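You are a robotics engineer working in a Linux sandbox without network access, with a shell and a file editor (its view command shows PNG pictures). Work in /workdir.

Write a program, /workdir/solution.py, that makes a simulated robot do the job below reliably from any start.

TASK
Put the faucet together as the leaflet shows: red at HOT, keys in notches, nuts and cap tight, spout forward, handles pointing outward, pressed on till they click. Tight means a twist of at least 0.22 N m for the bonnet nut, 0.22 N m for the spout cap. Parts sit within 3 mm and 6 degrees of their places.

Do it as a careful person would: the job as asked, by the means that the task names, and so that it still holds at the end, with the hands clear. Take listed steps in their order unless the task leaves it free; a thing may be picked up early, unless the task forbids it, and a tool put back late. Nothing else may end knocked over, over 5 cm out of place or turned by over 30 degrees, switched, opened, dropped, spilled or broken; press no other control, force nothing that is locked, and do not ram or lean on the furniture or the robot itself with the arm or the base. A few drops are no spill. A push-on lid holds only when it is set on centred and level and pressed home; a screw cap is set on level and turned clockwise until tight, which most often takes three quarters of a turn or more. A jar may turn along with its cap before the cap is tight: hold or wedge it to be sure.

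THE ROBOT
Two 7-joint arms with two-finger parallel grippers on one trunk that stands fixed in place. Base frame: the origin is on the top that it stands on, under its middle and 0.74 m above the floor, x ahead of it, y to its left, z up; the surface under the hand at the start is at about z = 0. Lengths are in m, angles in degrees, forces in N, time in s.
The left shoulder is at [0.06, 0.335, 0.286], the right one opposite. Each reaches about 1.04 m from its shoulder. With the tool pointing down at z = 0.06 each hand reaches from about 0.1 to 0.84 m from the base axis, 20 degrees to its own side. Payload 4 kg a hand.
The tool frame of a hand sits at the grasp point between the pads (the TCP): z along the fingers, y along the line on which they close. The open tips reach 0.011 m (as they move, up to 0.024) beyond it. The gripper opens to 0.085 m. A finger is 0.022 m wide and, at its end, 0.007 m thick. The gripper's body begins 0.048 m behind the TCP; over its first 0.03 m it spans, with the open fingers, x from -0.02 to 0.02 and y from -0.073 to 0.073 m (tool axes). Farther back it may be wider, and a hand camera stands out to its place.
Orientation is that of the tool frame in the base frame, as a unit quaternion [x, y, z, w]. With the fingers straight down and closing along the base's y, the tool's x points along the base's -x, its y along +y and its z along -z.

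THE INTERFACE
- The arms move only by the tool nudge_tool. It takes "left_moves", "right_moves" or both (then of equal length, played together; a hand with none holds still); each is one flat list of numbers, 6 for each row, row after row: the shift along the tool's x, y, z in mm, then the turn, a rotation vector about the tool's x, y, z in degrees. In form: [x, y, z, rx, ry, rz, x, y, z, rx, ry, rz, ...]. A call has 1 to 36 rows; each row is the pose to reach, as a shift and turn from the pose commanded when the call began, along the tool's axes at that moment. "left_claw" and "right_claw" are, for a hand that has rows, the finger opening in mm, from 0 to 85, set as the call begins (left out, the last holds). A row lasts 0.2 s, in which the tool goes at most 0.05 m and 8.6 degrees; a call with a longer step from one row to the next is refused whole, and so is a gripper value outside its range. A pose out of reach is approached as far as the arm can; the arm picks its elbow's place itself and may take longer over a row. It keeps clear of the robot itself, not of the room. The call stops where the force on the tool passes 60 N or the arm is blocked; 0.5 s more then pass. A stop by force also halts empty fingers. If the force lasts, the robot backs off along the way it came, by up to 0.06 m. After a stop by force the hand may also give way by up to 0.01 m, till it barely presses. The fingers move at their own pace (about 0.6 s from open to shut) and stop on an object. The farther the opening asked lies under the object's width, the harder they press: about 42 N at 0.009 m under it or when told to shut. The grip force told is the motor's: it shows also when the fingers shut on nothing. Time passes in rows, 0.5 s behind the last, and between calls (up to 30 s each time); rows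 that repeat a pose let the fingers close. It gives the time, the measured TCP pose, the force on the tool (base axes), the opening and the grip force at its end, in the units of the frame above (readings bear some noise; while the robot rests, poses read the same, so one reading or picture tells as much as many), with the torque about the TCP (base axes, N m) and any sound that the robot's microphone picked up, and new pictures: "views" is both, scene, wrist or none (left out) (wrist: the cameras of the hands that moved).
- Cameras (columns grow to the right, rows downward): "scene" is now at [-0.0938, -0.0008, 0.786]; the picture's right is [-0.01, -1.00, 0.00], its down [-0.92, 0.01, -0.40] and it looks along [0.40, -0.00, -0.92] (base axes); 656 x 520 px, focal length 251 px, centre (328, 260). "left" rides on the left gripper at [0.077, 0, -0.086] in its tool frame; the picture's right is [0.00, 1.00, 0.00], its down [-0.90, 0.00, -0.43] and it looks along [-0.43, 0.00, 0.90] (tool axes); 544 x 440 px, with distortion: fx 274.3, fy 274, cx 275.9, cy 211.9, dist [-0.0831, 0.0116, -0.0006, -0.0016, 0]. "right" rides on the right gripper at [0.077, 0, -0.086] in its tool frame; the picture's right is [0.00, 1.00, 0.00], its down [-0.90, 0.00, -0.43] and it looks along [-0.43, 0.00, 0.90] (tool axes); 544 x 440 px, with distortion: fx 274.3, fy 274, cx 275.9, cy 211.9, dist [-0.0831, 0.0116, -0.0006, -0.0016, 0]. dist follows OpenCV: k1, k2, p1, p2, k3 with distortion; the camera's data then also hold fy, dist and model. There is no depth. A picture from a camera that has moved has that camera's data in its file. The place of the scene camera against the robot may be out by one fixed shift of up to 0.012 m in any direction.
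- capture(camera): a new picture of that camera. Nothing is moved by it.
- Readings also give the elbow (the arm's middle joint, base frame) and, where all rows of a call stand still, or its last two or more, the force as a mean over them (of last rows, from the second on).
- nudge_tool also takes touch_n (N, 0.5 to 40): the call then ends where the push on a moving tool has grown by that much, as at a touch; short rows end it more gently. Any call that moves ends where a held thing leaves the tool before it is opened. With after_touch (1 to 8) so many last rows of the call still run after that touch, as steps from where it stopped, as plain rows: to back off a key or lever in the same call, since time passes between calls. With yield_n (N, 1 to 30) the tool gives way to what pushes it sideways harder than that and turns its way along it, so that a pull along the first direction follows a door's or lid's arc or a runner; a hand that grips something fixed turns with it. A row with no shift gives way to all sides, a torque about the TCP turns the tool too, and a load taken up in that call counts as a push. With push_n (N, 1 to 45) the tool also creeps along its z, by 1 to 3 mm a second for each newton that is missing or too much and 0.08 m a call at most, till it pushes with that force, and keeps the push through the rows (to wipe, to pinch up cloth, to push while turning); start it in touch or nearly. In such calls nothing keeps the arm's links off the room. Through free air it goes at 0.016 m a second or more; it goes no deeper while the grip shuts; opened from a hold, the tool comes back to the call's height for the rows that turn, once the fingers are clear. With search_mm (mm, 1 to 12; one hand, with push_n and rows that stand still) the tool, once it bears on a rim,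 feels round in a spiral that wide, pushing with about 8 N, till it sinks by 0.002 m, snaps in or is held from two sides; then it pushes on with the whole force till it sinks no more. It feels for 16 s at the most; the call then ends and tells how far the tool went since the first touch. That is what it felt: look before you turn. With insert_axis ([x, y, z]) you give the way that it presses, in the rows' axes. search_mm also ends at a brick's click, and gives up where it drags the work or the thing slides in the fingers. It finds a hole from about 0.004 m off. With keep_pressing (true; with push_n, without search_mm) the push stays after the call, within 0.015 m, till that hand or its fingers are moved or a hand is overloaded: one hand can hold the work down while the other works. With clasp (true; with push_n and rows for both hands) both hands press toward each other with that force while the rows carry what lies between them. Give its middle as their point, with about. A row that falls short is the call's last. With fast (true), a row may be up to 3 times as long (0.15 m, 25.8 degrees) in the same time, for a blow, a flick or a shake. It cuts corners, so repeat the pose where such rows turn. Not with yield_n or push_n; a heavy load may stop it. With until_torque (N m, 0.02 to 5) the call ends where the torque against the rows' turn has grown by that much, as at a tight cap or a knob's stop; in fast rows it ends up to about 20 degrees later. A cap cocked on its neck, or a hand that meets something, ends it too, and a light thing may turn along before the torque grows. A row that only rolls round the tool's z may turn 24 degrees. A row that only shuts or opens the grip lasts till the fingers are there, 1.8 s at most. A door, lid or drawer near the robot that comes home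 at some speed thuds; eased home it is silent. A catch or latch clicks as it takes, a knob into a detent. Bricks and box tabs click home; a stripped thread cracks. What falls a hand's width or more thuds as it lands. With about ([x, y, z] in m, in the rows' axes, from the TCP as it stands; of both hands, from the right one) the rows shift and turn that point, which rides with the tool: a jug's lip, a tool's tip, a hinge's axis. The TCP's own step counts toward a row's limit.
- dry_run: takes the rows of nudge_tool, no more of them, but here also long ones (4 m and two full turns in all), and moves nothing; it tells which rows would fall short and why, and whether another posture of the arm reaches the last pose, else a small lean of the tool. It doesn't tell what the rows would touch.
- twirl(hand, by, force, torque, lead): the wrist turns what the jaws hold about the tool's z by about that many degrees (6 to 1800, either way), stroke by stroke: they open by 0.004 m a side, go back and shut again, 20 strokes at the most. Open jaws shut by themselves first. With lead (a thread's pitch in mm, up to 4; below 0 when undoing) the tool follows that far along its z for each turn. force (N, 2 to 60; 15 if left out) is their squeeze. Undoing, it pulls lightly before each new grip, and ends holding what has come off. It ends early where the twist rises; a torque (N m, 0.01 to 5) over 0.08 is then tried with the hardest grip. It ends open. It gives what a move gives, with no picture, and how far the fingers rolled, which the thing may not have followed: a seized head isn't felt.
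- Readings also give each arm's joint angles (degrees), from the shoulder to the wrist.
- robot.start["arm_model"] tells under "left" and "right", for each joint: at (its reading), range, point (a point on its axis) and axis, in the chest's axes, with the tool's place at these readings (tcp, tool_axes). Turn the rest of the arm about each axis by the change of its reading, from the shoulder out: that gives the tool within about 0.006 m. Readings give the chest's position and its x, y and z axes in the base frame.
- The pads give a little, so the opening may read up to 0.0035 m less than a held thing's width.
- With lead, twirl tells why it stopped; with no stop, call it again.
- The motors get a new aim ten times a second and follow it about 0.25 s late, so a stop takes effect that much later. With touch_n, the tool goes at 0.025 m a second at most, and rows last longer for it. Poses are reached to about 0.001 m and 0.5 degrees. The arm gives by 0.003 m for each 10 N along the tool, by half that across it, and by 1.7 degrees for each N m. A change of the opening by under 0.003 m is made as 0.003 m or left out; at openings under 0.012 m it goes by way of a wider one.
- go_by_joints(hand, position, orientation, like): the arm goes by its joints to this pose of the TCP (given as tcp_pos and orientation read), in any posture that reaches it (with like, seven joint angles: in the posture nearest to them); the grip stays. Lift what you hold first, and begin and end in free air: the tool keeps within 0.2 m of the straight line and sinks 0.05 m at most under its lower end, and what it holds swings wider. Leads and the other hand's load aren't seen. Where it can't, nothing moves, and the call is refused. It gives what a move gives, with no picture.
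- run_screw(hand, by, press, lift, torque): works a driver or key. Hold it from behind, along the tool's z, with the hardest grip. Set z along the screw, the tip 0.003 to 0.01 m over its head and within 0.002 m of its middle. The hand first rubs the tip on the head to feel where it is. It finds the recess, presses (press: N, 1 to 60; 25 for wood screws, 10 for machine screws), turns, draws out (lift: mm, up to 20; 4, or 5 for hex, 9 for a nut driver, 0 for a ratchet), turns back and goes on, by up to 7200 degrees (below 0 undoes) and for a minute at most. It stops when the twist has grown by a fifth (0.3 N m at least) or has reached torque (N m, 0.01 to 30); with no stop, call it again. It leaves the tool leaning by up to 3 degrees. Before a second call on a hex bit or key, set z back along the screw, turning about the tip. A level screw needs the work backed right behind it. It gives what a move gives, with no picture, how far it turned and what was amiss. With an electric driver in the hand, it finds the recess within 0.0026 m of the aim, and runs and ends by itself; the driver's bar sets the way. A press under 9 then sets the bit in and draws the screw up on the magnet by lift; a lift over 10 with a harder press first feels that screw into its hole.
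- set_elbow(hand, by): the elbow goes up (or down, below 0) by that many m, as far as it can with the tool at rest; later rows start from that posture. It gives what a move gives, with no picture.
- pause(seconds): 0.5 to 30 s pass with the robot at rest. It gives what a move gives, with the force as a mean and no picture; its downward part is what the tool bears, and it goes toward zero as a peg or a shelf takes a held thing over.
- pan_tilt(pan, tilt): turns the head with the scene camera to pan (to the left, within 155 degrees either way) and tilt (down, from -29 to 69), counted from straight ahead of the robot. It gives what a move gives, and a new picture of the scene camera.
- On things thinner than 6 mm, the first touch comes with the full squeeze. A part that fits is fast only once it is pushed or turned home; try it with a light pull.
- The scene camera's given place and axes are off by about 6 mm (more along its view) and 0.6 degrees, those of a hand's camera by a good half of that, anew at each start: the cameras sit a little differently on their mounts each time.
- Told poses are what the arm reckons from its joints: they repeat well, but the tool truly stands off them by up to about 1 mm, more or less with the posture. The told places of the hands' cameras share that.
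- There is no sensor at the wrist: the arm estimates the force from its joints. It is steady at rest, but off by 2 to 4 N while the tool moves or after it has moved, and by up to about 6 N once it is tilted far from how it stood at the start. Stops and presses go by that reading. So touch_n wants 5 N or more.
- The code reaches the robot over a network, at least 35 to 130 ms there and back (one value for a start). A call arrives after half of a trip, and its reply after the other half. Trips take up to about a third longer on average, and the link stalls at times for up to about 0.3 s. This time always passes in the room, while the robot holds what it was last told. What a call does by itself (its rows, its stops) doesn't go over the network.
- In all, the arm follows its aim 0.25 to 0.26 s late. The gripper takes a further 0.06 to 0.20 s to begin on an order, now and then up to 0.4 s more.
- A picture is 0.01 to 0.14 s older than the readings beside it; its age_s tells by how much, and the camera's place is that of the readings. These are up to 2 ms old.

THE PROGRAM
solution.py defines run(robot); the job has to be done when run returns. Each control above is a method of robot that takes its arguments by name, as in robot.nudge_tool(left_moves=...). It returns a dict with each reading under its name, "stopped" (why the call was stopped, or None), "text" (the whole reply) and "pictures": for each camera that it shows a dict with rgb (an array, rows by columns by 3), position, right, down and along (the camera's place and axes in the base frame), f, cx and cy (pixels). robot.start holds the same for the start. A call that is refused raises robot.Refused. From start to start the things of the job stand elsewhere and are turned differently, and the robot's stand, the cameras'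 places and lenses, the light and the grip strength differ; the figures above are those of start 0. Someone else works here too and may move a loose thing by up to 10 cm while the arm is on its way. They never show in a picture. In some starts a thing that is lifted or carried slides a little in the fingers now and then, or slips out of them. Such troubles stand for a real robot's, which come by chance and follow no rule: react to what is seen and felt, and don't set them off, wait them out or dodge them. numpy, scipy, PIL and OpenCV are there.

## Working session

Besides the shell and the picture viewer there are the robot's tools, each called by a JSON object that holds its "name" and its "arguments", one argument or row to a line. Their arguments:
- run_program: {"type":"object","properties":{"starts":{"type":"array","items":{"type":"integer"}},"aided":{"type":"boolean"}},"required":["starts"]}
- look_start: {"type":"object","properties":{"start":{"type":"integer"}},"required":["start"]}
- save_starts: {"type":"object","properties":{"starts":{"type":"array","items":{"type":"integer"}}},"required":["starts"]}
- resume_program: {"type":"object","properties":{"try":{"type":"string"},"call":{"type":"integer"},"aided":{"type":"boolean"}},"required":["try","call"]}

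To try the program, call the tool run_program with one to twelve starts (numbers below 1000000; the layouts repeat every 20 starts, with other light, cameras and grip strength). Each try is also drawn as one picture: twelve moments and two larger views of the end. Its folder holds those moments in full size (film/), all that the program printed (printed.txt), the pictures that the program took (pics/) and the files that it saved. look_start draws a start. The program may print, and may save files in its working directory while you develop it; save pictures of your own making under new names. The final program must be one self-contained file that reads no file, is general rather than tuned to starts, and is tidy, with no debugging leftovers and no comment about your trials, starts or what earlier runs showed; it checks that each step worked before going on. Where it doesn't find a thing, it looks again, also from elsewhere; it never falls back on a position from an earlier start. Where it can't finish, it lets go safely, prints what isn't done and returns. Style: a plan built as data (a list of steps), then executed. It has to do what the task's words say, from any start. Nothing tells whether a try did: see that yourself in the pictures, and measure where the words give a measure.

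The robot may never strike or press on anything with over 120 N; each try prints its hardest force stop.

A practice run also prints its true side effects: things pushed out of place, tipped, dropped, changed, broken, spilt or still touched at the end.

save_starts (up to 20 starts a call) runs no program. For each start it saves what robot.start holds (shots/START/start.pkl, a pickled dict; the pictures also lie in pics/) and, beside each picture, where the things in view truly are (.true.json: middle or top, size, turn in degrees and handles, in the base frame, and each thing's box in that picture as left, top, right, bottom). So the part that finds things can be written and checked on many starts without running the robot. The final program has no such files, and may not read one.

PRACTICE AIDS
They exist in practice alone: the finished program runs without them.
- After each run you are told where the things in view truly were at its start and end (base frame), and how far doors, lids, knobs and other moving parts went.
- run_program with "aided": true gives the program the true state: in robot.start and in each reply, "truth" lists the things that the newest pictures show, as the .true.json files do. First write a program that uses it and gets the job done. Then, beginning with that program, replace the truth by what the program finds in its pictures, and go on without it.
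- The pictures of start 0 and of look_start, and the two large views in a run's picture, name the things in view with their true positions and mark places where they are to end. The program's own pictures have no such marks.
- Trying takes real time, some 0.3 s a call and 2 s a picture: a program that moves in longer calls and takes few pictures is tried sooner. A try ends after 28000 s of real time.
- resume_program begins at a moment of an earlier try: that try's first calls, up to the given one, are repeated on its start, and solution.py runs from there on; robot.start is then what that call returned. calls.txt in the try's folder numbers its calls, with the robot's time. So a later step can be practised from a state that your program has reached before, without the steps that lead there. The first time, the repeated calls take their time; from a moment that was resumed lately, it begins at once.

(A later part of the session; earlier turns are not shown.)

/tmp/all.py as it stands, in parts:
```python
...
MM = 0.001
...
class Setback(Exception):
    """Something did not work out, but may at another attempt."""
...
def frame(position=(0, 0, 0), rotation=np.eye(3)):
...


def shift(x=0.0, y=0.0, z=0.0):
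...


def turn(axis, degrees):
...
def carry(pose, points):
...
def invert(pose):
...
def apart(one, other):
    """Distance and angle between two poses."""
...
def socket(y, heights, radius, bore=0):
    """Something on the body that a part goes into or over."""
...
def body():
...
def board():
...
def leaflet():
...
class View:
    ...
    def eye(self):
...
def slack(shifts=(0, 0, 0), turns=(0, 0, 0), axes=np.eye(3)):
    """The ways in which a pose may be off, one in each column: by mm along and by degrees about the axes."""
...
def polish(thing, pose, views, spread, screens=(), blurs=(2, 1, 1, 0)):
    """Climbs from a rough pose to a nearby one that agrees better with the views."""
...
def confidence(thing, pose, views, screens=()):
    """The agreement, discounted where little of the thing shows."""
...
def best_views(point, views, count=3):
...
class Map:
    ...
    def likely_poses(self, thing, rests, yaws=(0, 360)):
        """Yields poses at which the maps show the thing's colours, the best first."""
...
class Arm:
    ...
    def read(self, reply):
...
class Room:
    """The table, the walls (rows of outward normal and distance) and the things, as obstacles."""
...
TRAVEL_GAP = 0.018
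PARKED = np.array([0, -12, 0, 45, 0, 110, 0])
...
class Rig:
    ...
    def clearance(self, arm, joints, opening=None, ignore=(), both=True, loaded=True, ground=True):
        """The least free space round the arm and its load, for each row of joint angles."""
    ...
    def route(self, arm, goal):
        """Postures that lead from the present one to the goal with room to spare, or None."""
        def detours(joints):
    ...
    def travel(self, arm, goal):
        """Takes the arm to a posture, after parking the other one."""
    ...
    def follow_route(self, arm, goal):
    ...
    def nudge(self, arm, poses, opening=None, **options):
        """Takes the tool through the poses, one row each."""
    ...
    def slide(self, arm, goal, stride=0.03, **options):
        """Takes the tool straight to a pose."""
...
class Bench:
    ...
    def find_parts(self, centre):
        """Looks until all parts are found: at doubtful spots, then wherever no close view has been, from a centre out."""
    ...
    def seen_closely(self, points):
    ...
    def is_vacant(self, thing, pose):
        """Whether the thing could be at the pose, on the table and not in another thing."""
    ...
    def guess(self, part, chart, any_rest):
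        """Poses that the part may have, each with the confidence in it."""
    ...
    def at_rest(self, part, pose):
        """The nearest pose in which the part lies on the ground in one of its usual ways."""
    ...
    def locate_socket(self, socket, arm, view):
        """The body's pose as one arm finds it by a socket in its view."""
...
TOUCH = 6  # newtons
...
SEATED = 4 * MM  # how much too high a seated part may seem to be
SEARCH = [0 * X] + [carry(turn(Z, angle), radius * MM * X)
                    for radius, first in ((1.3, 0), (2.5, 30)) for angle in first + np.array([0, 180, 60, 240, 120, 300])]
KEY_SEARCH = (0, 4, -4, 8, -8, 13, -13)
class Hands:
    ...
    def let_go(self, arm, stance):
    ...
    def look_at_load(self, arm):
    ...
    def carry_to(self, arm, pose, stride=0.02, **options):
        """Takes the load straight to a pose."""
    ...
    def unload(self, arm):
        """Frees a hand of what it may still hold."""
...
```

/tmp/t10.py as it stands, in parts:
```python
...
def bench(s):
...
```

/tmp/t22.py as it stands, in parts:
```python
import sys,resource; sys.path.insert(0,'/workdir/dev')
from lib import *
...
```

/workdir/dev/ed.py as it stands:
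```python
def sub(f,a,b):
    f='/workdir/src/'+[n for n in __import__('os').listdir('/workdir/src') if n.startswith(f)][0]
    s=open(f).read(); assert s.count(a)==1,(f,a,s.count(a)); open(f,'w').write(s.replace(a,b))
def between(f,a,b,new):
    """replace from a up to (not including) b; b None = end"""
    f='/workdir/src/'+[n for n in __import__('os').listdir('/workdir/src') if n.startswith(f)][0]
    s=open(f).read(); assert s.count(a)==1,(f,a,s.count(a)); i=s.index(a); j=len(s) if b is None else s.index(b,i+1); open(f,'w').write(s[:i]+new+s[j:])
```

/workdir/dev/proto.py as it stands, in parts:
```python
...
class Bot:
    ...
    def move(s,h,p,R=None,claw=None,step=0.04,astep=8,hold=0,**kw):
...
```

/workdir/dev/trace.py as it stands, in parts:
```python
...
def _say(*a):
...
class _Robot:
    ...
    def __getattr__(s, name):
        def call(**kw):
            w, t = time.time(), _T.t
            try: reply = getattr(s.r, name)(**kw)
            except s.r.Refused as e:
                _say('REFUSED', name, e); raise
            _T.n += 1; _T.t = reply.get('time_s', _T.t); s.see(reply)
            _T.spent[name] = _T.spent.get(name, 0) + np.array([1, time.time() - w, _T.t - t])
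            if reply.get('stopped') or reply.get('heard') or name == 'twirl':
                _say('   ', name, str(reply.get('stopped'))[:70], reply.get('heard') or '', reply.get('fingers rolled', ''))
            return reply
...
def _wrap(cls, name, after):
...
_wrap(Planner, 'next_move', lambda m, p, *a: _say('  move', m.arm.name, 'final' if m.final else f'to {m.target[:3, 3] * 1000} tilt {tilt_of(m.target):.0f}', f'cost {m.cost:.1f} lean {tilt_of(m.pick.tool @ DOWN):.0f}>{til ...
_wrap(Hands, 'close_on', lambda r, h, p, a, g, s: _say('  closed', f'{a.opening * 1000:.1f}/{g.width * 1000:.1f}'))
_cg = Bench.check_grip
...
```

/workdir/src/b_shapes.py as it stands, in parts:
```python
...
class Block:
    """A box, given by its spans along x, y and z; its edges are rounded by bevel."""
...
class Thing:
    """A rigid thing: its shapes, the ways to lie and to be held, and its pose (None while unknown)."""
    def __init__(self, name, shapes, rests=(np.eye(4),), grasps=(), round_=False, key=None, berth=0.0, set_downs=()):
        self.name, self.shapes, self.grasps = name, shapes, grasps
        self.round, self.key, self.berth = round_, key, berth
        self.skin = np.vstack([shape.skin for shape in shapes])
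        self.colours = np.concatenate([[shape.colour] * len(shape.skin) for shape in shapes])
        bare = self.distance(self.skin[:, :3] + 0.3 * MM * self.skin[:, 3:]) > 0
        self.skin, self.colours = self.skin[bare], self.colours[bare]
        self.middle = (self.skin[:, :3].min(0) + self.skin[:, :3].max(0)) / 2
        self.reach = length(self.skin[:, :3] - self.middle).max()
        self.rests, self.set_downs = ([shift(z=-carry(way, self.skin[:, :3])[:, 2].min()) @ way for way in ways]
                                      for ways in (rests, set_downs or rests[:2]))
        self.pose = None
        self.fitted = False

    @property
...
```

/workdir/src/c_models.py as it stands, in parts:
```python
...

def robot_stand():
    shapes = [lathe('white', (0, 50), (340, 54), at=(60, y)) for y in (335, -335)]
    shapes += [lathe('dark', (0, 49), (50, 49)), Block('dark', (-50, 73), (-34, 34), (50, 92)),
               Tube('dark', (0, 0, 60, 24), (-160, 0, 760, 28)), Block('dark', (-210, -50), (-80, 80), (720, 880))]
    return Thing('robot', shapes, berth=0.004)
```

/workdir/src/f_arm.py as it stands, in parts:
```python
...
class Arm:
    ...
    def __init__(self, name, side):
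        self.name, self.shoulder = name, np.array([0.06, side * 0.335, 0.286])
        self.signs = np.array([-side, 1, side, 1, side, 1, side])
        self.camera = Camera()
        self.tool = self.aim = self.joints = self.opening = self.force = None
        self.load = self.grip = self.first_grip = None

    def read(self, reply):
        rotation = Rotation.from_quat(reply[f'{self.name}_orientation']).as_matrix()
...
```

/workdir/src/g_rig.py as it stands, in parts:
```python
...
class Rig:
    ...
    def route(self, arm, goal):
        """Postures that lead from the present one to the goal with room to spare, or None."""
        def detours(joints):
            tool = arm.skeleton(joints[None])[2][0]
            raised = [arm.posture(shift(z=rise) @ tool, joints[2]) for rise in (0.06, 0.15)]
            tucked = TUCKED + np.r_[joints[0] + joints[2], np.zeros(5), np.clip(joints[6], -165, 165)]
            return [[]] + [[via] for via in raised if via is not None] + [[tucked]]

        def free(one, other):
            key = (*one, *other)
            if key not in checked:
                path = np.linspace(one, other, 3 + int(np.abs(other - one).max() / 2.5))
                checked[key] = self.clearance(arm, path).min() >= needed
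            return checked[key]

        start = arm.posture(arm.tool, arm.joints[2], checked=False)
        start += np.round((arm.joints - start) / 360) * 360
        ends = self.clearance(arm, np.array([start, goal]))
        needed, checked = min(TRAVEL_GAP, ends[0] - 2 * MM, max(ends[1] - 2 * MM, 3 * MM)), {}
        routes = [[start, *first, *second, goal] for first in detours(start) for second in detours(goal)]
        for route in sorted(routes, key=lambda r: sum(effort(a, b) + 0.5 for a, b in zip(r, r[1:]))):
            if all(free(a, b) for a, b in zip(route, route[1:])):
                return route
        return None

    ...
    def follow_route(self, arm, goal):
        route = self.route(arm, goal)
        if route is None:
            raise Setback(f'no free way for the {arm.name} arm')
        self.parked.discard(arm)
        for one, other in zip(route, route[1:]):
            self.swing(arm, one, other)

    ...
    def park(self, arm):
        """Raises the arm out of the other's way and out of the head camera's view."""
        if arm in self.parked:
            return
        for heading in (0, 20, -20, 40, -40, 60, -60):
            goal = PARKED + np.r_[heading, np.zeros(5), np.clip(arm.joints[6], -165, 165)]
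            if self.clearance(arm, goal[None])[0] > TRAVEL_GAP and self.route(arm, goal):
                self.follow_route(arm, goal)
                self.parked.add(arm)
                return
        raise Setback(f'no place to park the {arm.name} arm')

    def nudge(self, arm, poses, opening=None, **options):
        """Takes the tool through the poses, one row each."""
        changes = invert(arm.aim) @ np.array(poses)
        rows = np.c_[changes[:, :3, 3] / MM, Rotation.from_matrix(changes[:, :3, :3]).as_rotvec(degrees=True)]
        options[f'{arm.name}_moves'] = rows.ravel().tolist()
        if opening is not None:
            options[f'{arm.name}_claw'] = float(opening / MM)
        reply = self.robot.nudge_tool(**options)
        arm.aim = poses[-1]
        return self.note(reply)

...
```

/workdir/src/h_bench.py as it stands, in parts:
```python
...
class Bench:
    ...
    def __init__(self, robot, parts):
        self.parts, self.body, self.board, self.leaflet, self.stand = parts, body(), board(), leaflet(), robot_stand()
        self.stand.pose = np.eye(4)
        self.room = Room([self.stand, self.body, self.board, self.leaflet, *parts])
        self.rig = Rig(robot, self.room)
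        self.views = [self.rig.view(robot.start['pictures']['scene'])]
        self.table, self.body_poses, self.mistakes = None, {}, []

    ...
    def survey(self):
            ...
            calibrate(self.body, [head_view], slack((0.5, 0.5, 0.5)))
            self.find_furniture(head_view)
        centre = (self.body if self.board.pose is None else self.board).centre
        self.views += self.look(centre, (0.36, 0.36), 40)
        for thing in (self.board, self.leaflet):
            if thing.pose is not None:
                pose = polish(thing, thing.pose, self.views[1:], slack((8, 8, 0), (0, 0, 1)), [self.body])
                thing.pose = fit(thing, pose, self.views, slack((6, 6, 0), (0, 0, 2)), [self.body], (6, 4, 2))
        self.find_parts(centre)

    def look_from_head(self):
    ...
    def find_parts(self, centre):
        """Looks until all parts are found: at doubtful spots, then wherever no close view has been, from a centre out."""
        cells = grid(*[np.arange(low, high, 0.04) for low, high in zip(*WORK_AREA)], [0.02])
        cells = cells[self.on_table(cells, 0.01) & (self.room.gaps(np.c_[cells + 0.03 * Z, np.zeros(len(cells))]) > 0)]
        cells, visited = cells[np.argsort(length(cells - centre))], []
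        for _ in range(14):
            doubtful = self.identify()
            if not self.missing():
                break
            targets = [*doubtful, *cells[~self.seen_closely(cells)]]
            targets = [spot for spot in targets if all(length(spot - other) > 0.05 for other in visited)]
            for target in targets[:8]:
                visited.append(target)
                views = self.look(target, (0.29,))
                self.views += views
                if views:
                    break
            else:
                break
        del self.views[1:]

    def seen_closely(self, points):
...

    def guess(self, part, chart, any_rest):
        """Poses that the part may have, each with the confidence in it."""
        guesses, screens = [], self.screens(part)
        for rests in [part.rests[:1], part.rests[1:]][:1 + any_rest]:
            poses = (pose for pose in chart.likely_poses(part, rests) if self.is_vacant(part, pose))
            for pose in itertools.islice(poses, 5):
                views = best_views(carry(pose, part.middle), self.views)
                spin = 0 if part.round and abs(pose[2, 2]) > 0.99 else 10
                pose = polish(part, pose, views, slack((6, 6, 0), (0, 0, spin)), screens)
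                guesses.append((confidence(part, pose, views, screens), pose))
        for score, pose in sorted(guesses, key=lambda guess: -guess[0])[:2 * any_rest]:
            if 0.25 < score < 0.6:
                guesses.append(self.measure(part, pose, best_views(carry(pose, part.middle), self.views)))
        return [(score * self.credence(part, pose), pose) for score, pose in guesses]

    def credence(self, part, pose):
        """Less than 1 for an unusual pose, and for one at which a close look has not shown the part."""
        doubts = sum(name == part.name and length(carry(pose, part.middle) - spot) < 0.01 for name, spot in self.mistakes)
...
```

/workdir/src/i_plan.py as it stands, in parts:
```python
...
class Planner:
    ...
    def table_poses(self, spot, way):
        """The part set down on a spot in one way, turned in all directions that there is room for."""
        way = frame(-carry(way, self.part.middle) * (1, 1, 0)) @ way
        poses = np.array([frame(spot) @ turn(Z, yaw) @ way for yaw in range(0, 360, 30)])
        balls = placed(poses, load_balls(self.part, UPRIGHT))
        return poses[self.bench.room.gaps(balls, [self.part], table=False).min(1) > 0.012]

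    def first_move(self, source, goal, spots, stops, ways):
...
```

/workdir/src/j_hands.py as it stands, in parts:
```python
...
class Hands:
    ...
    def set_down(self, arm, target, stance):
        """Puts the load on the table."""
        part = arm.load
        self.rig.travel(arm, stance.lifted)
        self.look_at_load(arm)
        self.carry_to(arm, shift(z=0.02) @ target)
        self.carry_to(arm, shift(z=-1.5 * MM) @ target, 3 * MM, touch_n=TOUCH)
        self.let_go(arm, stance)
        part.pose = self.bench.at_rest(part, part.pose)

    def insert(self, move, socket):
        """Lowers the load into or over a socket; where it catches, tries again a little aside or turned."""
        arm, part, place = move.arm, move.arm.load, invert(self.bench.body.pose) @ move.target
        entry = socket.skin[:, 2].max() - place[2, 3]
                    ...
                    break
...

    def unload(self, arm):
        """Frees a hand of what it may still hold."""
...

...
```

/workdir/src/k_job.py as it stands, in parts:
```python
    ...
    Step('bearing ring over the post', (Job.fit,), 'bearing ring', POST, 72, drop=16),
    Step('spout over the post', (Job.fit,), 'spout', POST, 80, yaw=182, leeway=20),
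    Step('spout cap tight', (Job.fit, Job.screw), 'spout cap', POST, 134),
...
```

View /tmp/a.png

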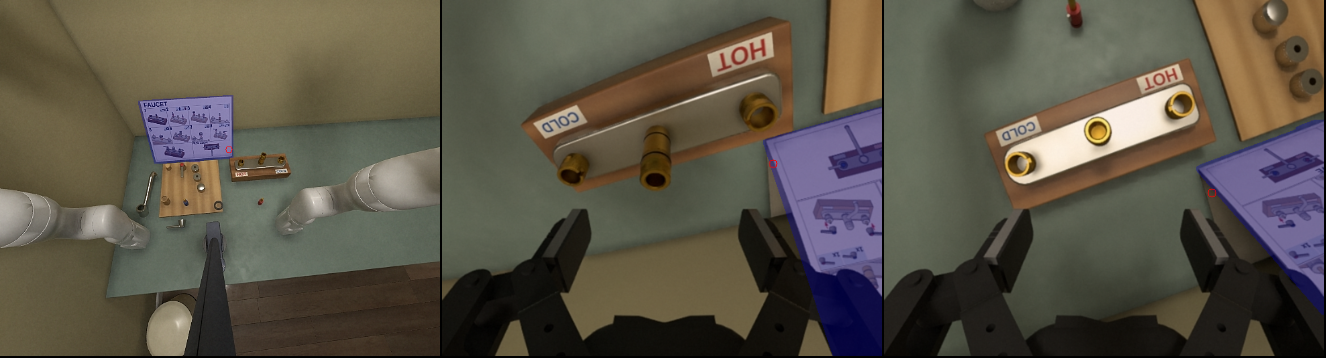

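```bash
cd /workdir && python3 - <<'E'
import sys; sys.path.insert(0,'/workdir/dev')
from ed import *
sub('c',"def robot_stand():",'''def easel():
    """The foot of the leaflet's stand, in the frame of the leaflet."""
    return Thing('easel', [Block('dark', (15, 193), (-210, 210), (0, 20))])


def robot_stand():''')
sub('c',"The foot of the leaflet's stand, in the frame of the leaflet.","The foot of the stand that the leaflet leans on.")
sub('h','''        self.parts, self.body, self.board, self.leaflet, self.stand = parts, body(), board(), leaflet(), robot_stand()
        self.stand.pose = np.eye(4)
        self.room = Room([self.stand, self.body, self.board, self.leaflet, *parts])
''','''        self.parts, self.body, self.board, self.leaflet, self.easel = parts, body(), board(), leaflet(), easel()
        self.room = Room([robot_stand(), self.body, self.board, self.leaflet, *parts, self.easel])
        self.room.things[0].pose = np.eye(4)
''')
sub('h',"        self.find_parts(centre)\n","        if self.leaflet.pose is not None:\n            self.easel.pose = self.leaflet.pose @ invert(self.leaflet.rests[0])\n        self.find_parts(centre)\n")
sub('h',"self.table, self.body_poses, self.mistakes = None, {}, []","self.table, self.body_poses, self.mistakes, self.dismissed = None, {}, [], []")
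sub('h',"        del self.views[1:]\n","        del self.views[1:], self.dismissed[:]\n")
between('h',"    def guess(self","        for score, pose in sorted(guesses",'''    def guess(self, part, chart, any_rest):
        """Poses that the part may have, each with the confidence in it."""
        def is_open(pose):
            tried = [apart(pose, other) for name, other in self.dismissed if name == part.name]
            return all(distance > 0.01 or angle > 20 for distance, angle in tried) and self.is_vacant(part, pose)

        guesses, screens = [], self.screens(part)
        for rests in [part.rests[:1], part.rests[1:]][:1 + any_rest]:
            for rough in itertools.islice(filter(is_open, chart.likely_poses(part, rests)), 5):
                centre = carry(rough, part.middle)
                views = best_views(centre, self.views)
                spin = 0 if part.round and abs(rough[2, 2]) > 0.99 else 10
                pose = polish(part, rough, views, slack((6, 6, 0), (0, 0, spin)), screens)
                guesses.append((confidence(part, pose, views, screens), pose))
                if guesses[-1][0] < 0.25 and self.seen_closely(centre[None])[0]:
                    self.dismissed.append((part.name, rough))
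''')
# parking and routes
between('g',"        for heading in (0, 20","    def nudge(",'''        goals = np.array([PARKED + (heading, 0, 0, 0, 0, 0, roll) for heading in (0, 20, -20, 40, -40, 60, -60)
                          for roll in (np.clip(arm.joints[6], -165, 165), 0)])
        gaps = np.minimum(self.clearance(arm, goals), TRAVEL_GAP)
        for index in np.argsort(-gaps, kind='stable'):
            if gaps[index] > 0 and self.route(arm, goals[index]):
                self.follow_route(arm, goals[index])
                self.parked.add(arm)
                return
        raise Setback(f'no place to park the {arm.name} arm')

''')
sub('g',"        routes = [[start, *first, *second, goal] for first in detours(start) for second in detours(goal)]\n",
"        ways_out = detours(start) + [arm.trail[:-1 - back:-1] for back in range(1, len(arm.trail) + 1)]\n        routes = [[start, *first, *second, goal] for first in ways_out for second in detours(goal)]\n")
sub('g',"        self.parked.discard(arm)\n","        self.parked.discard(arm)\n        arm.trail = (arm.trail + route[:-1])[-6:]\n")
sub('f',"        self.load = self.grip = self.first_grip = None\n","        self.load = self.grip = self.first_grip = None\n        self.trail = []\n")
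# no second stop in the same pose
sub('i',"        return poses[self.bench.room.gaps(balls, [self.part], table=False).min(1) > 0.012]\n","""        return [pose for pose in poses[self.bench.room.gaps(balls, [self.part], table=False).min(1) > 0.012]
                if all(apart(pose, earlier)[0] > 0.02 or apart(pose, earlier)[1] > 20 for earlier in self.part.stops)]
""")
sub('i',"turned in all directions that there is room for.","turned in all directions that there is room for and that\n        have not been tried.")
sub('b',"        self.pose = None\n        self.fitted = False\n","        self.pose, self.fitted, self.stops = None, False, []\n")
sub('j',"        part.pose = self.bench.at_rest(part, part.pose)\n","        part.pose = self.bench.at_rest(part, part.pose)\n        part.stops.append(target)\n")
between('j',"    def insert(","    def unload(",'''    def lower(self, arm, target, entry):
        """Lowers the load onto the target pose, past a mouth that is entry higher; returns how high it is left."""
        part, levels = arm.load, [(-1.5 * MM, TOUCH)]
        if not part.round and entry > 0.02:
            levels = [(entry - 8 * MM, TOUCH), (entry / 2 - 4 * MM, 2 * TOUCH), (-1.5 * MM, 2 * TOUCH)]
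        for level, force in levels:
            self.carry_to(arm, shift(z=level) @ target, 3.5 * MM, touch_n=force)
            if not part.round:
                self.look_at_load(arm)
            height = (arm.tool @ arm.grip - target)[2, 3]
            if height > entry - SEATED:
                break
        return height

    def insert(self, move, socket):
        """Puts the load into or over a socket; where it catches, tries again a little aside or turned."""
        arm, part, place = move.arm, move.arm.load, invert(self.bench.body.pose) @ move.target
        entry, offsets, spins = socket.skin[:, 2].max() - place[2, 3], list(SEARCH), list(KEY_SEARCH)
        self.rig.travel(arm, move.place.lifted)
        while offsets and spins:
            body_pose = self.bench.locate_socket(socket, arm, self.look_at_load(arm))
            target = frame(offsets[0]) @ body_pose @ place @ turn(Z, spins[0])
            self.carry_to(arm, shift(z=move.place.rise - 8 * MM) @ target)
            height = self.lower(arm, target, entry)
            if height < SEATED:
                self.let_go(arm, move.place)
                return
            (spins if part.key and height < entry / 2 else offsets).pop(0)
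            self.rig.slide(arm, shift(z=move.place.rise - height) @ arm.aim, 8 * MM)
        raise Setback(f'the {part.name} does not go on')

''')
sub('k',"yaw=182, leeway=20","yaw=183, leeway=20")
s=open('/workdir/dev/trace.py').read()
s=s.replace("reply.get('fingers rolled', ''))","reply.get('fingers rolled', ''), *[reply.get(h + '_force') for h in ('left', 'right') if h + '_moves' in kw])").replace("str(reply.get('stopped'))[:70]","str(reply.get('stopped'))[:70].replace('the force on the tool changed by as mu', 'touch')")
s=s.replace("_wrap(Hands, 'close_on'","_wrap(Hands, 'lower', lambda r, *a: _say(f'  lowered {r * 1000:.1f}'))\n_wrap(Hands, 'close_on'")
open('/workdir/dev/trace.py','w').write(s)
E
sed -i 's/^true=.*/b.easel.pose=b.leaflet.pose@invert(b.leaflet.rests[0])/' /tmp/t22.py; python3 /tmp/t22.py | cut -c1-150 | grep -v "^$" | tail -n +8 | head -22
```

```text
bearing ring False 0.6 [(0.69, 169, -29, 0), (0.69, 169, -29, 0), (0.52, 169, -25, 0), (0.21, 80, -599, 0)]
diverter False 1.1 [(0.3, 328, 140, 0), (0.24, 379, 88, 0), (0.22, 109, 133, 0), (0.16, 365, 284, 0)]
spout True 7.9 [(0.55, 261, 302, 14), (0.54, 261, 302, 14), (0.5, 260, 295, 14), (0.46, 252, 282, 0)]
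blue handle True 6.9 [(0.4, 202, 321, 168), (0.34, 198, 323, 177), (0.31, 226, 308, 0), (0.29, 228, 307, 0)]
diverter True 2.6 [(0.21, 99, 145, 90), (0.2, 92, -6, 0), (0.17, 84, 160, 90), (0.16, 92, 171, 90)]
blue handle True 4.9 [(0.27, 99, 161, 177), (0.26, 98, 160, 177), (0.26, 87, -576, 0), (0.24, 103, 166, 0)]
diverter True 3.3 [(0.48, 61, 6, 82), (0.4, 56, 8, 90), (0.26, 65, 3, 90), (0.24, 64, 5, 90)]
['blue handle', 'diverter'] 43.754308861 371
         7984317 function calls (7983180 primitive calls) in 42.669 seconds
   Ordered by: internal time
   List reduced from 313 to 12 due to restriction <12>
   ncalls  tottime  percall  cumtime  percall filename:lineno(function)
    11741    6.339    0.001    8.877    0.001 /tmp/all.py:444(project)
   100821    4.077    0.000    9.049    0.000 /tmp/all.py:170(distance)
      617    2.869    0.005   25.418    0.041 /tmp/all.py:611(agreement)
    64294    2.493    0.000    2.493    0.000 /tmp/all.py:49(carry_back)
   232633    2.347    0.000    2.347    0.000 {method 'reduce' of 'numpy.ufunc' objects}
     5774    2.243    0.000    2.243    0.000 {remap}
    23665    2.071    0.000   13.620    0.001 /tmp/all.py:244(hides)
   177992    2.057    0.000   13.513    0.000 {built-in method builtins.sum}
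   387781    1.848    0.000    1.848    0.000 {built-in method numpy._core._multiarray_umath.c_einsum}
     4080    1.235    0.000    5.099    0.001 /tmp/all.py:454(shows)
```

```bash
cd /workdir; ls; wc -l src/*.py dev/*.py; free -m; nproc
```

```text
dev
pics
runs
shots
solution.py
src
start0
   102 src/a_head.py
   172 src/b_shapes.py
   110 src/c_models.py
   151 src/d_view.py
   194 src/e_match.py
   118 src/f_arm.py
   195 src/g_rig.py
   300 src/h_bench.py
   162 src/i_plan.py
   158 src/j_hands.py
   141 src/k_job.py
    43 dev/ba1.py
    36 dev/base.py
     4 dev/build.py
    41 dev/collect.py
    39 dev/dims.py
     7 dev/ed.py
    55 dev/geo.py
    83 dev/lib.py
    16 dev/mont.py
    67 dev/proto.py
    71 dev/trace.py
  2265 total
               total        used        free      shared  buff/cache   available
Mem:            3984         345        3540          13         319        3638
Swap:              0           0           0
2
```

```bash
cd /workdir; cat src/a_head.py src/b_shapes.py src/c_models.py
```

```text
"""Puts the faucet together as its leaflet shows.

Every thing has a small geometric model. The models are matched to camera pictures to find the things,
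and serve as obstacles when grasps and arm paths are planned. PLAN, at the end, lists the steps.

Poses are 4x4 matrices in the base frame, lengths are in metres and angles in degrees; only the
models are written in millimetres.
"""
import itertools
from dataclasses import dataclass
from functools import cached_property, lru_cache

import cv2
import numpy as np
from scipy.interpolate import PchipInterpolator
from scipy.linalg import block_diag
from scipy.spatial.transform import Rotation

MM = 0.001
X, Y, Z = np.eye(3)
UPRIGHT = np.eye(4)
DOWN = np.diag([-1.0, 1.0, -1.0, 1.0])


class Setback(Exception):
    """Something did not work out, but may at another attempt."""


# ---------------------------------------------------------------- poses

def frame(position=(0, 0, 0), rotation=np.eye(3)):
    pose = np.eye(4)
    pose[:3, :3], pose[:3, 3] = rotation, position
    return pose


def shift(x=0.0, y=0.0, z=0.0):
    return frame((x, y, z))


def turn(axis, degrees):
    return frame(rotation=cv2.Rodrigues(np.radians(degrees) * np.asarray(axis, float))[0])


def carry(pose, points):
    return points @ pose[:3, :3].T + pose[:3, 3]


def carry_back(pose, points):
    return (points - pose[:3, 3]) @ pose[:3, :3]


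def invert(pose):
    return np.linalg.inv(pose)


def displaced(pose, change, pivot=np.zeros(3)):
    """The pose after a shift and a turn (rotation vector, radians) in base axes, about a point of its own."""
    rotation = cv2.Rodrigues(np.array(change[3:], float))[0] @ pose[:3, :3]
    return frame(carry(pose, pivot) + change[:3] - rotation @ pivot, rotation)


def difference(pose, origin, pivot=np.zeros(3)):
    """The change that displaces origin to pose."""
    turned = Rotation.from_matrix(pose[:3, :3] @ origin[:3, :3].T)
    return np.r_[carry(pose, pivot) - carry(origin, pivot), turned.as_rotvec()]


def apart(one, other):
    """Distance and angle between two poses."""
    change = difference(one, other)
    return length(change[:3]), np.degrees(length(change[3:]))


def length(vectors):
    return np.sqrt(np.einsum('...i,...i', vectors, vectors))


def unit(vectors):
    return vectors / np.maximum(length(vectors), 1e-12)[..., None]


def tilt_of(pose):
    return np.degrees(np.arccos(np.clip(pose[2, 2], -1, 1)))


def yaw_of(pose):
    return np.degrees(np.arctan2(pose[1, 0] - pose[0, 1], pose[0, 0] + pose[1, 1]))


def wrapped(degrees):
    return (degrees + 180) % 360 - 180


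def grid(*axes):
    return np.stack(np.meshgrid(*axes, indexing='ij'), -1).reshape(-1, len(axes)).astype(float)


def thinned(rows, count):
    """At most count of the rows, spread over all of them."""
    return rows if len(rows) <= count else rows[np.linspace(0, len(rows) - 1, count).astype(int)]


# ---------------------------------------------------------------- shapes
# A shape has sharp edges (rows of point and tangent) and a skin (rows of point and normal).

def outside(*gaps):
    """Signed distance to a solid, from the signed distances to its bounding faces."""
    worst = np.maximum.reduce(gaps)
    return np.where(worst > 0, np.sqrt(sum(np.maximum(gap, 0) ** 2 for gap in gaps)), worst)


class Block:
    """A box, given by its spans along x, y and z; its edges are rounded by bevel."""

    def __init__(self, colour, *spans, bevel=0):
        self.colour, self.bevel = colour, bevel * MM
        low, high = np.array(spans, float).T * MM
        self.centre, self.half = (low + high) / 2, (high - low) / 2
        pitch = max(1.2 * MM, self.half.max() / 14)
        ticks = [(np.arange(n) + 0.5) / n * 2 - 1 for n in np.ceil(2 * self.half / pitch).astype(int)]
        edges, skin = [], []
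        for i, axis in enumerate(np.eye(3)):
            rows = grid(*[ticks[k] if k == i else [-1, 1] for k in range(3)])
            edges.append(np.c_[self.centre + rows * self.half, np.tile(axis, (len(rows), 1))])
            rows = grid(*[[-1, 1] if k == i else ticks[k] for k in range(3)])
            skin.append(np.c_[self.centre + rows * self.half, rows * axis])
        self.edges, self.skin = np.vstack(edges), np.vstack(skin)

    def distance(self, points):
        return outside(*(np.abs(points - self.centre) - self.half + self.bevel).T) - self.bevel

    def covers(self, points, margin=0.0):
        """Which points are over or under it."""
        return np.all(np.abs(points - self.centre)[:, :2] < self.half[:2] - margin, 1)

    def contour(self, eye):
        """All edges of a sharp box; of a rounded one, those that turn away from the eye."""
        if not self.bevel:
            return self.edges
        points, tangents = np.hsplit(self.edges, 2)
        outward = np.sign(points - self.centre) * (1 - tangents)
        normals = unit(np.cross(tangents, eye - points))
        normals *= np.sign(np.einsum('ij,ij->i', normals, outward))[:, None]
        return np.c_[points + self.bevel * (normals - outward), tangents][np.all(normals * outward >= 0, 1)]


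class Tube:
    """A round shape, swept smoothly through rows of (x, y, z, radius) that share one y."""

    def __init__(self, colour, *rows, bore=0, rims=(0, -1)):
        self.colour, self.bore, self.rows = colour, bore * MM, np.array(rows, float) * MM
        arc = np.r_[0, np.cumsum(length(np.diff(self.rows, axis=0)))]
        pitch = max(1.5 * MM, arc[-1] / 70)
        fine = PchipInterpolator(arc, self.rows)(np.linspace(0, arc[-1], max(3, int(arc[-1] / pitch))))
        centres, radii = fine[:, None, :3], fine[:, None, 3:]
        ahead = unit(np.gradient(centres, axis=0))
        angles = np.linspace(0, 2 * np.pi, 36, endpoint=False)[:, None]
        spokes = np.cos(angles) * np.cross(Y, ahead) + np.sin(angles) * Y
        around = np.cross(ahead, spokes)
        surface = centres + radii * spokes
        self.mesh = np.concatenate([surface, unit(np.cross(around, np.gradient(surface, axis=0)))], -1)
        edges, skin = [np.empty((0, 6))], [self.mesh[:, ::2].reshape(-1, 6)] * int(arc[-1] > 2 * MM)
        for end in rims:
            outer, normal = radii[end].item(), np.tile(ahead[end] * (-1 if end == 0 else 1), (len(angles), 1))
            edges += [np.c_[centres[end] + r * spokes[end], around[end]] for r in (outer, self.bore) if r]
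            skin += [np.c_[centres[end] + r * spokes[end], normal] for r in np.linspace(self.bore, outer, 5)[1:-1]]
        self.edges, self.skin = np.vstack(edges), np.vstack(skin)

    def distance(self, points):
        nearest = np.inf
        for start, end in zip(self.rows, self.rows[1:]):
            span, offsets = length((end - start)[:3]), points - start[:3]
            along = offsets @ (end - start)[:3] / span
            radial = np.sqrt(np.maximum(np.einsum('ij,ij->i', offsets, offsets) - along ** 2, 0))
            side = radial - start[3] - (end - start)[3] * np.clip(along / span, 0, 1)
            if self.bore:
                side = np.maximum(side, self.bore - radial)
            nearest = np.minimum(nearest, outside(side, np.abs(along - span / 2) - span / 2))
        return nearest

    def contour(self, eye):
        """The rims, and the places where the surface turns away from the eye."""
        facing = np.einsum('ijk,ijk->ij', unit(eye - self.mesh[..., :3]), self.mesh[..., 3:])
        found = []
        for here, there, f0, f1 in ((self.mesh[:-1], self.mesh[1:], facing[:-1], facing[1:]),
                                    (self.mesh, np.roll(self.mesh, 1, 1), facing, np.roll(facing, 1, 1))):
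            flips = f0 * f1 < 0
            found.append(here[flips] + (there - here)[flips] * (f0[flips] / (f0 - f1)[flips])[:, None])
        points, normals = np.hsplit(np.vstack(found), 2)
        return np.vstack([self.edges, np.c_[points, unit(np.cross(normals, eye - points))]])


def lathe(colour, *profile, at=(0, 0), **more):
    """An upright Tube through rows of (z, radius)."""
    return Tube(colour, *[(*at, z, radius) for z, radius in profile], **more)


def tip_reach(opening):
    """How far the fingertips are beyond the TCP."""
    return np.sqrt(0.05715 ** 2 - (opening / 2 - 0.0049) ** 2) - 0.0325


class Grasp:
    """A way to hold a thing. The fingertips pass a place by bite (mm); the hand is spun about that place's z and
    pitched about the line on which it closes. Only a final grasp will do for fitting the thing."""

    def __init__(self, place, spin, width, pitch=0, bite=0, final=True, penalty=0.0):
        self.spin, self.width, self.penalty = spin, width * MM, penalty + min(abs(pitch), 45) / 25
        self.tool = place @ turn(Z, spin) @ DOWN @ turn(Y, pitch) @ shift(z=bite * MM - tip_reach(self.width))
        self.final = final and self.tool[2, 2] < -0.85


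def round_grasps(width, height, pitches, **more):
    """Grasps across a round thing, from all sides."""
    return [Grasp(shift(z=height * MM), spin, width, pitch, **more)
            for spin in range(0, 360, 15) for pitch in pitches]


class Thing:
    """A rigid thing: its shapes, the ways to lie and to be held, and its pose (None while unknown)."""

    def __init__(self, name, shapes, rests=(np.eye(4),), grasps=(), round_=False, key=None, berth=0.0, set_downs=()):
        self.name, self.shapes, self.grasps = name, shapes, grasps
        self.round, self.key, self.berth = round_, key, berth
        self.skin = np.vstack([shape.skin for shape in shapes])
        self.colours = np.concatenate([[shape.colour] * len(shape.skin) for shape in shapes])
        bare = self.distance(self.skin[:, :3] + 0.3 * MM * self.skin[:, 3:]) > 0
        self.skin, self.colours = self.skin[bare], self.colours[bare]
        self.middle = (self.skin[:, :3].min(0) + self.skin[:, :3].max(0)) / 2
        self.reach = length(self.skin[:, :3] - self.middle).max()
        self.rests, self.set_downs = ([shift(z=-carry(way, self.skin[:, :3])[:, 2].min()) @ way for way in ways]
                                      for ways in (rests, set_downs or rests[:2]))
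        self.pose, self.fitted, self.stops = None, False, []

    @property
    def centre(self):
        return carry(self.pose, self.middle)

    def distance(self, points):
        """Signed distances of points that are given in the thing's own frame."""
        return np.minimum.reduce([shape.distance(points) for shape in self.shapes])

    def hides(self, points, eye):
        """Which points it hides from the eye, all in its own frame."""
        rays = unit(eye - points)
        closest = np.einsum('ij,ij->i', self.middle - points, rays)
        miss = length(points + rays * closest[:, None] - self.middle)
        chord = np.sqrt(np.maximum(self.reach ** 2 - miss ** 2, 0))
        gone, last = np.maximum(closest - chord, MM), np.minimum(closest + chord, length(eye - points))
        hidden, active = np.zeros(len(points), bool), np.flatnonzero(gone < last)
        for stride in MM * 1.2 ** np.arange(14):
            if not len(active):
                break
            gaps = self.distance(points[active] + rays[active] * gone[active, None])
            hidden[active] = gaps < -0.3 * MM
            gone[active] += np.maximum(gaps + 0.5 * MM, stride)
            active = active[~hidden[active] & (gone[active] < last[active])]
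        return hidden

    def seen_from(self, eye, pose, count=200):
        """The edges (point, tangent), the coloured spots and their colours that show from the eye."""
        eye = carry_back(pose, eye)
        edges = thinned(np.vstack([shape.contour(eye) for shape in self.shapes]), 2 * count)
        rays, normals = unit(eye - self.skin[:, :3]), self.skin[:, 3:]
        facing = np.einsum('ij,ij->i', rays, normals)
        mirrors_ceiling = (2 * facing[:, None] * normals - rays) @ pose[2, :3] > 0.55
        spots = np.flatnonzero((facing > 0.4) & ((self.colours != 'chrome') | mirrors_ceiling))
        spots = thinned(spots, count)
        shows = ~self.hides(np.vstack([edges[:, :3], self.skin[spots, :3]]), eye)
        edges, spots = edges[shows[:len(edges)]], spots[shows[len(edges):]]
        return (np.c_[carry(pose, edges[:, :3]), edges[:, 3:] @ pose[:3, :3].T],
                carry(pose, self.skin[spots, :3]), self.colours[spots])


# ---------------------------------------------------------------- the things of the job
# A part's origin is the middle of its foot; keys, levers and the spout's tube lie along its x.
# The body's x points away from the user and its y toward HOT.

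SEAT_Y = 101.6


def cartridge(colour):
    shapes = [lathe(colour, (0, 9.7), (35.3, 9.7)), lathe('brass', (35.3, 4.8), (60.3, 4.8))]
    key = Thing('key', [Block('white', (9, 13.6), (-1.9, 1.9), (19, 32.5))])
    grasps = (round_grasps(10, 42, [0]) + round_grasps(10, 43, [-20, 20]) + round_grasps(10, 44.5, [-45, -35, 35, 45])
              + round_grasps(19.5, 8, [-90, -70, 70, 90], bite=4))
    for grasp in grasps:
        grasp.penalty += 0.4 * (1 - grasp.tool[0, 0])
    return Thing(f'{colour} cartridge', shapes, [UPRIGHT, turn(Y, -90)], grasps, True, key, berth=0.002)


def nut():
    shapes = [lathe('chrome', (0, 19.7), (20, 19.6), rims=(0,)),
              lathe('chrome', (20, 19.6), (24, 19.4), bore=5.9, rims=(-1,))]
    grasps = (round_grasps(38.5, 5, [0]) + round_grasps(38.5, 10, [-45, -20, 20, 45], final=False)
              + round_grasps(38.5, 14, [-135, 135]) + round_grasps(38.5, 12, [-90, 90], bite=6))
    return Thing('bonnet nut', shapes, [UPRIGHT, turn(Y, 90), turn(Y, 180)], grasps, True)


def diverter():
    shapes = [lathe('pale', (0, 7.3), (24.2, 7.3)), lathe('pale', (24.2, 5.9), (40, 5.9))]
    grasps = (round_grasps(12, 29.5, [0]) + round_grasps(12, 33, [-20, 20]) + round_grasps(12, 31, [-35, 35])
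              + round_grasps(14.5, 11, [-45, 45], bite=-2.5) + round_grasps(14.5, 12, [-90, 90], bite=4))
    return Thing('diverter', shapes, [UPRIGHT, turn(Y, 90)], grasps, True)


def ring():
    grasps = round_grasps(44, 1.7, [0]) + round_grasps(44, 4.5, [-15, 15], penalty=1)
    return Thing('bearing ring', [lathe('dark', (0, 21.9), (7.7, 21.9), bore=14.6)], [UPRIGHT], grasps, True)


def spout():
    path = [(19, 24.4), (40, 31.3), (70, 44.4), (120, 70.8), (148, 84.6), (169, 87.3), (182, 79.3), (188.5, 47)]
    shapes = [lathe('chrome', (0, 20.7), (49.5, 20.7), bore=14),
              Tube('chrome', *[(x, 0, z, 9.5) for x, z in path], rims=(-1,))]
    grasps = [Grasp(shift(70 * MM, 0, 44.4 * MM) @ turn((0.9, 0, 0.435), roll), spin, 19, pitch, 12 - abs(roll) / 15,
                    penalty=abs(roll) / 25 + (spin == 0))
              for spin in (0, 180) for roll in (0, -20, 20, -45, 45, -90, 90) for pitch in range(-40, 41, 20)]
    rests = [UPRIGHT, turn(Y, 14)] + [turn(X, side * 90) @ turn(Z, -side * 3.4) for side in (1, -1)]
    return Thing('spout', shapes, rests, grasps, set_downs=rests[1:])


def cap():
    shapes = [lathe('chrome', (0, 20), (25, 20)), lathe('chrome', (25, 20), (30.4, 17), rims=(-1,)),
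              lathe('chrome', (30.4, 17), (33.2, 8), (34, 0.1), rims=())]
    grasps = (round_grasps(39.5, 8, [0]) + round_grasps(39.5, 10, [-45, -20, 20, 45], final=False)
              + round_grasps(39.5, 16, [-135, 135]) + round_grasps(39.5, 13, [-90, 90], bite=6))
    return Thing('spout cap', shapes, [UPRIGHT, turn(Y, 90), turn(Y, 180)], grasps, True)


def handle(colour):
    shapes = [lathe('chrome', (0, 18.6), (33.4, 10.5), bore=5.4), lathe(colour, (33.4, 8.8), (34.5, 8.8), rims=(-1,)),
              Block('chrome', (8, 71.8), (-6.5, 6.5), (22.6, 31.3), bevel=3.3)]
    grasps = [Grasp(shift(x * MM, 0, 27 * MM), spin, 12.7, pitch, 8, penalty=(x - 29) / 20 + (spin == 0) / 2)
              for x, lean in ((29, 20), (45, 40), (60, 40)) for spin in (0, 180) for pitch in range(-lean, 41, 20)]
    grasps += [Grasp(shift(x * MM, 0, 27 * MM) @ turn(X, roll), spin, width, pitch, 4) for x in (35, 55)
               for roll, width in ((-90, 8.7), (90, 8.7), (180, 12.7)) for spin in (0, 180) for pitch in (0, -20, 20)]
    on_side = [turn(X, side * 101) @ turn(Z, -side * 6) for side in (1, -1)]
    rests = [UPRIGHT, *on_side, turn(Y, 177)]
    tipping = [UPRIGHT, turn(X, 28), turn(X, -28), *on_side, turn(X, 130), turn(X, -130)]
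    return Thing(f'{colour} handle', shapes, rests, grasps, set_downs=tipping)


def socket(y, heights, radius, bore=0):
    """Something on the body that a part goes into or over."""
    return Thing('socket', [lathe('brass', *[(z, radius) for z in heights], at=(0, y), bore=bore, rims=(-1,))])


POST = socket(0, (72, 142), 13.1, 8.7)
HOT_SEAT, COLD_SEAT = (socket(y, (72, 97.2), 14.5, 10.7) for y in (SEAT_Y, -SEAT_Y))
HOT_STEM, COLD_STEM = (socket(y, (112, 132.3), 4.8) for y in (SEAT_Y, -SEAT_Y))


def body():
    shapes = [Block('brown', (-60, 60), (-150, 150), (0, 52), bevel=3),
              Block('chrome', (-26.2, 26.2), (-131, 131), (45, 72), bevel=4)]
    shapes += [Block('white', (-56.1, -33.7), (y - 30.3, y + 30.3), (52.2, 52.4)) for y in (SEAT_Y, -SEAT_Y)]
    return Thing('faucet body', shapes + POST.shapes + HOT_SEAT.shapes + COLD_SEAT.shapes)


def board():
    shapes = [Block('wood', (-144.5, 144.5), (-149.5, 149.5), (0, 9)),
              lathe('wood', (9, 12.8), (41, 12.8), at=(109.7, 115.2), rims=(-1,)),
              lathe('wood', (9, 16), (60.5, 16), at=(-76, 115.2), bore=12.2, rims=(-1,))]
    return Thing('board', shapes)


def leaflet():
    shapes = [Block('white', (0, 3), (-210, 210), (8, 305)), Block('white', (0, 3), (-20, 20), (0, 8))]
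    return Thing('leaflet', shapes, [turn(Y, 30)], berth=0.01)


def easel():
    """The foot of the stand that the leaflet leans on."""
    return Thing('easel', [Block('dark', (15, 193), (-210, 210), (0, 20))])


def robot_stand():
    shapes = [lathe('white', (0, 50), (340, 54), at=(60, y)) for y in (335, -335)]
    shapes += [lathe('dark', (0, 49), (50, 49)), Block('dark', (-50, 73), (-34, 34), (50, 92)),
               Tube('dark', (0, 0, 60, 24), (-160, 0, 760, 28)), Block('dark', (-210, -50), (-80, 80), (720, 880))]
    return Thing('robot', shapes, berth=0.004)
```

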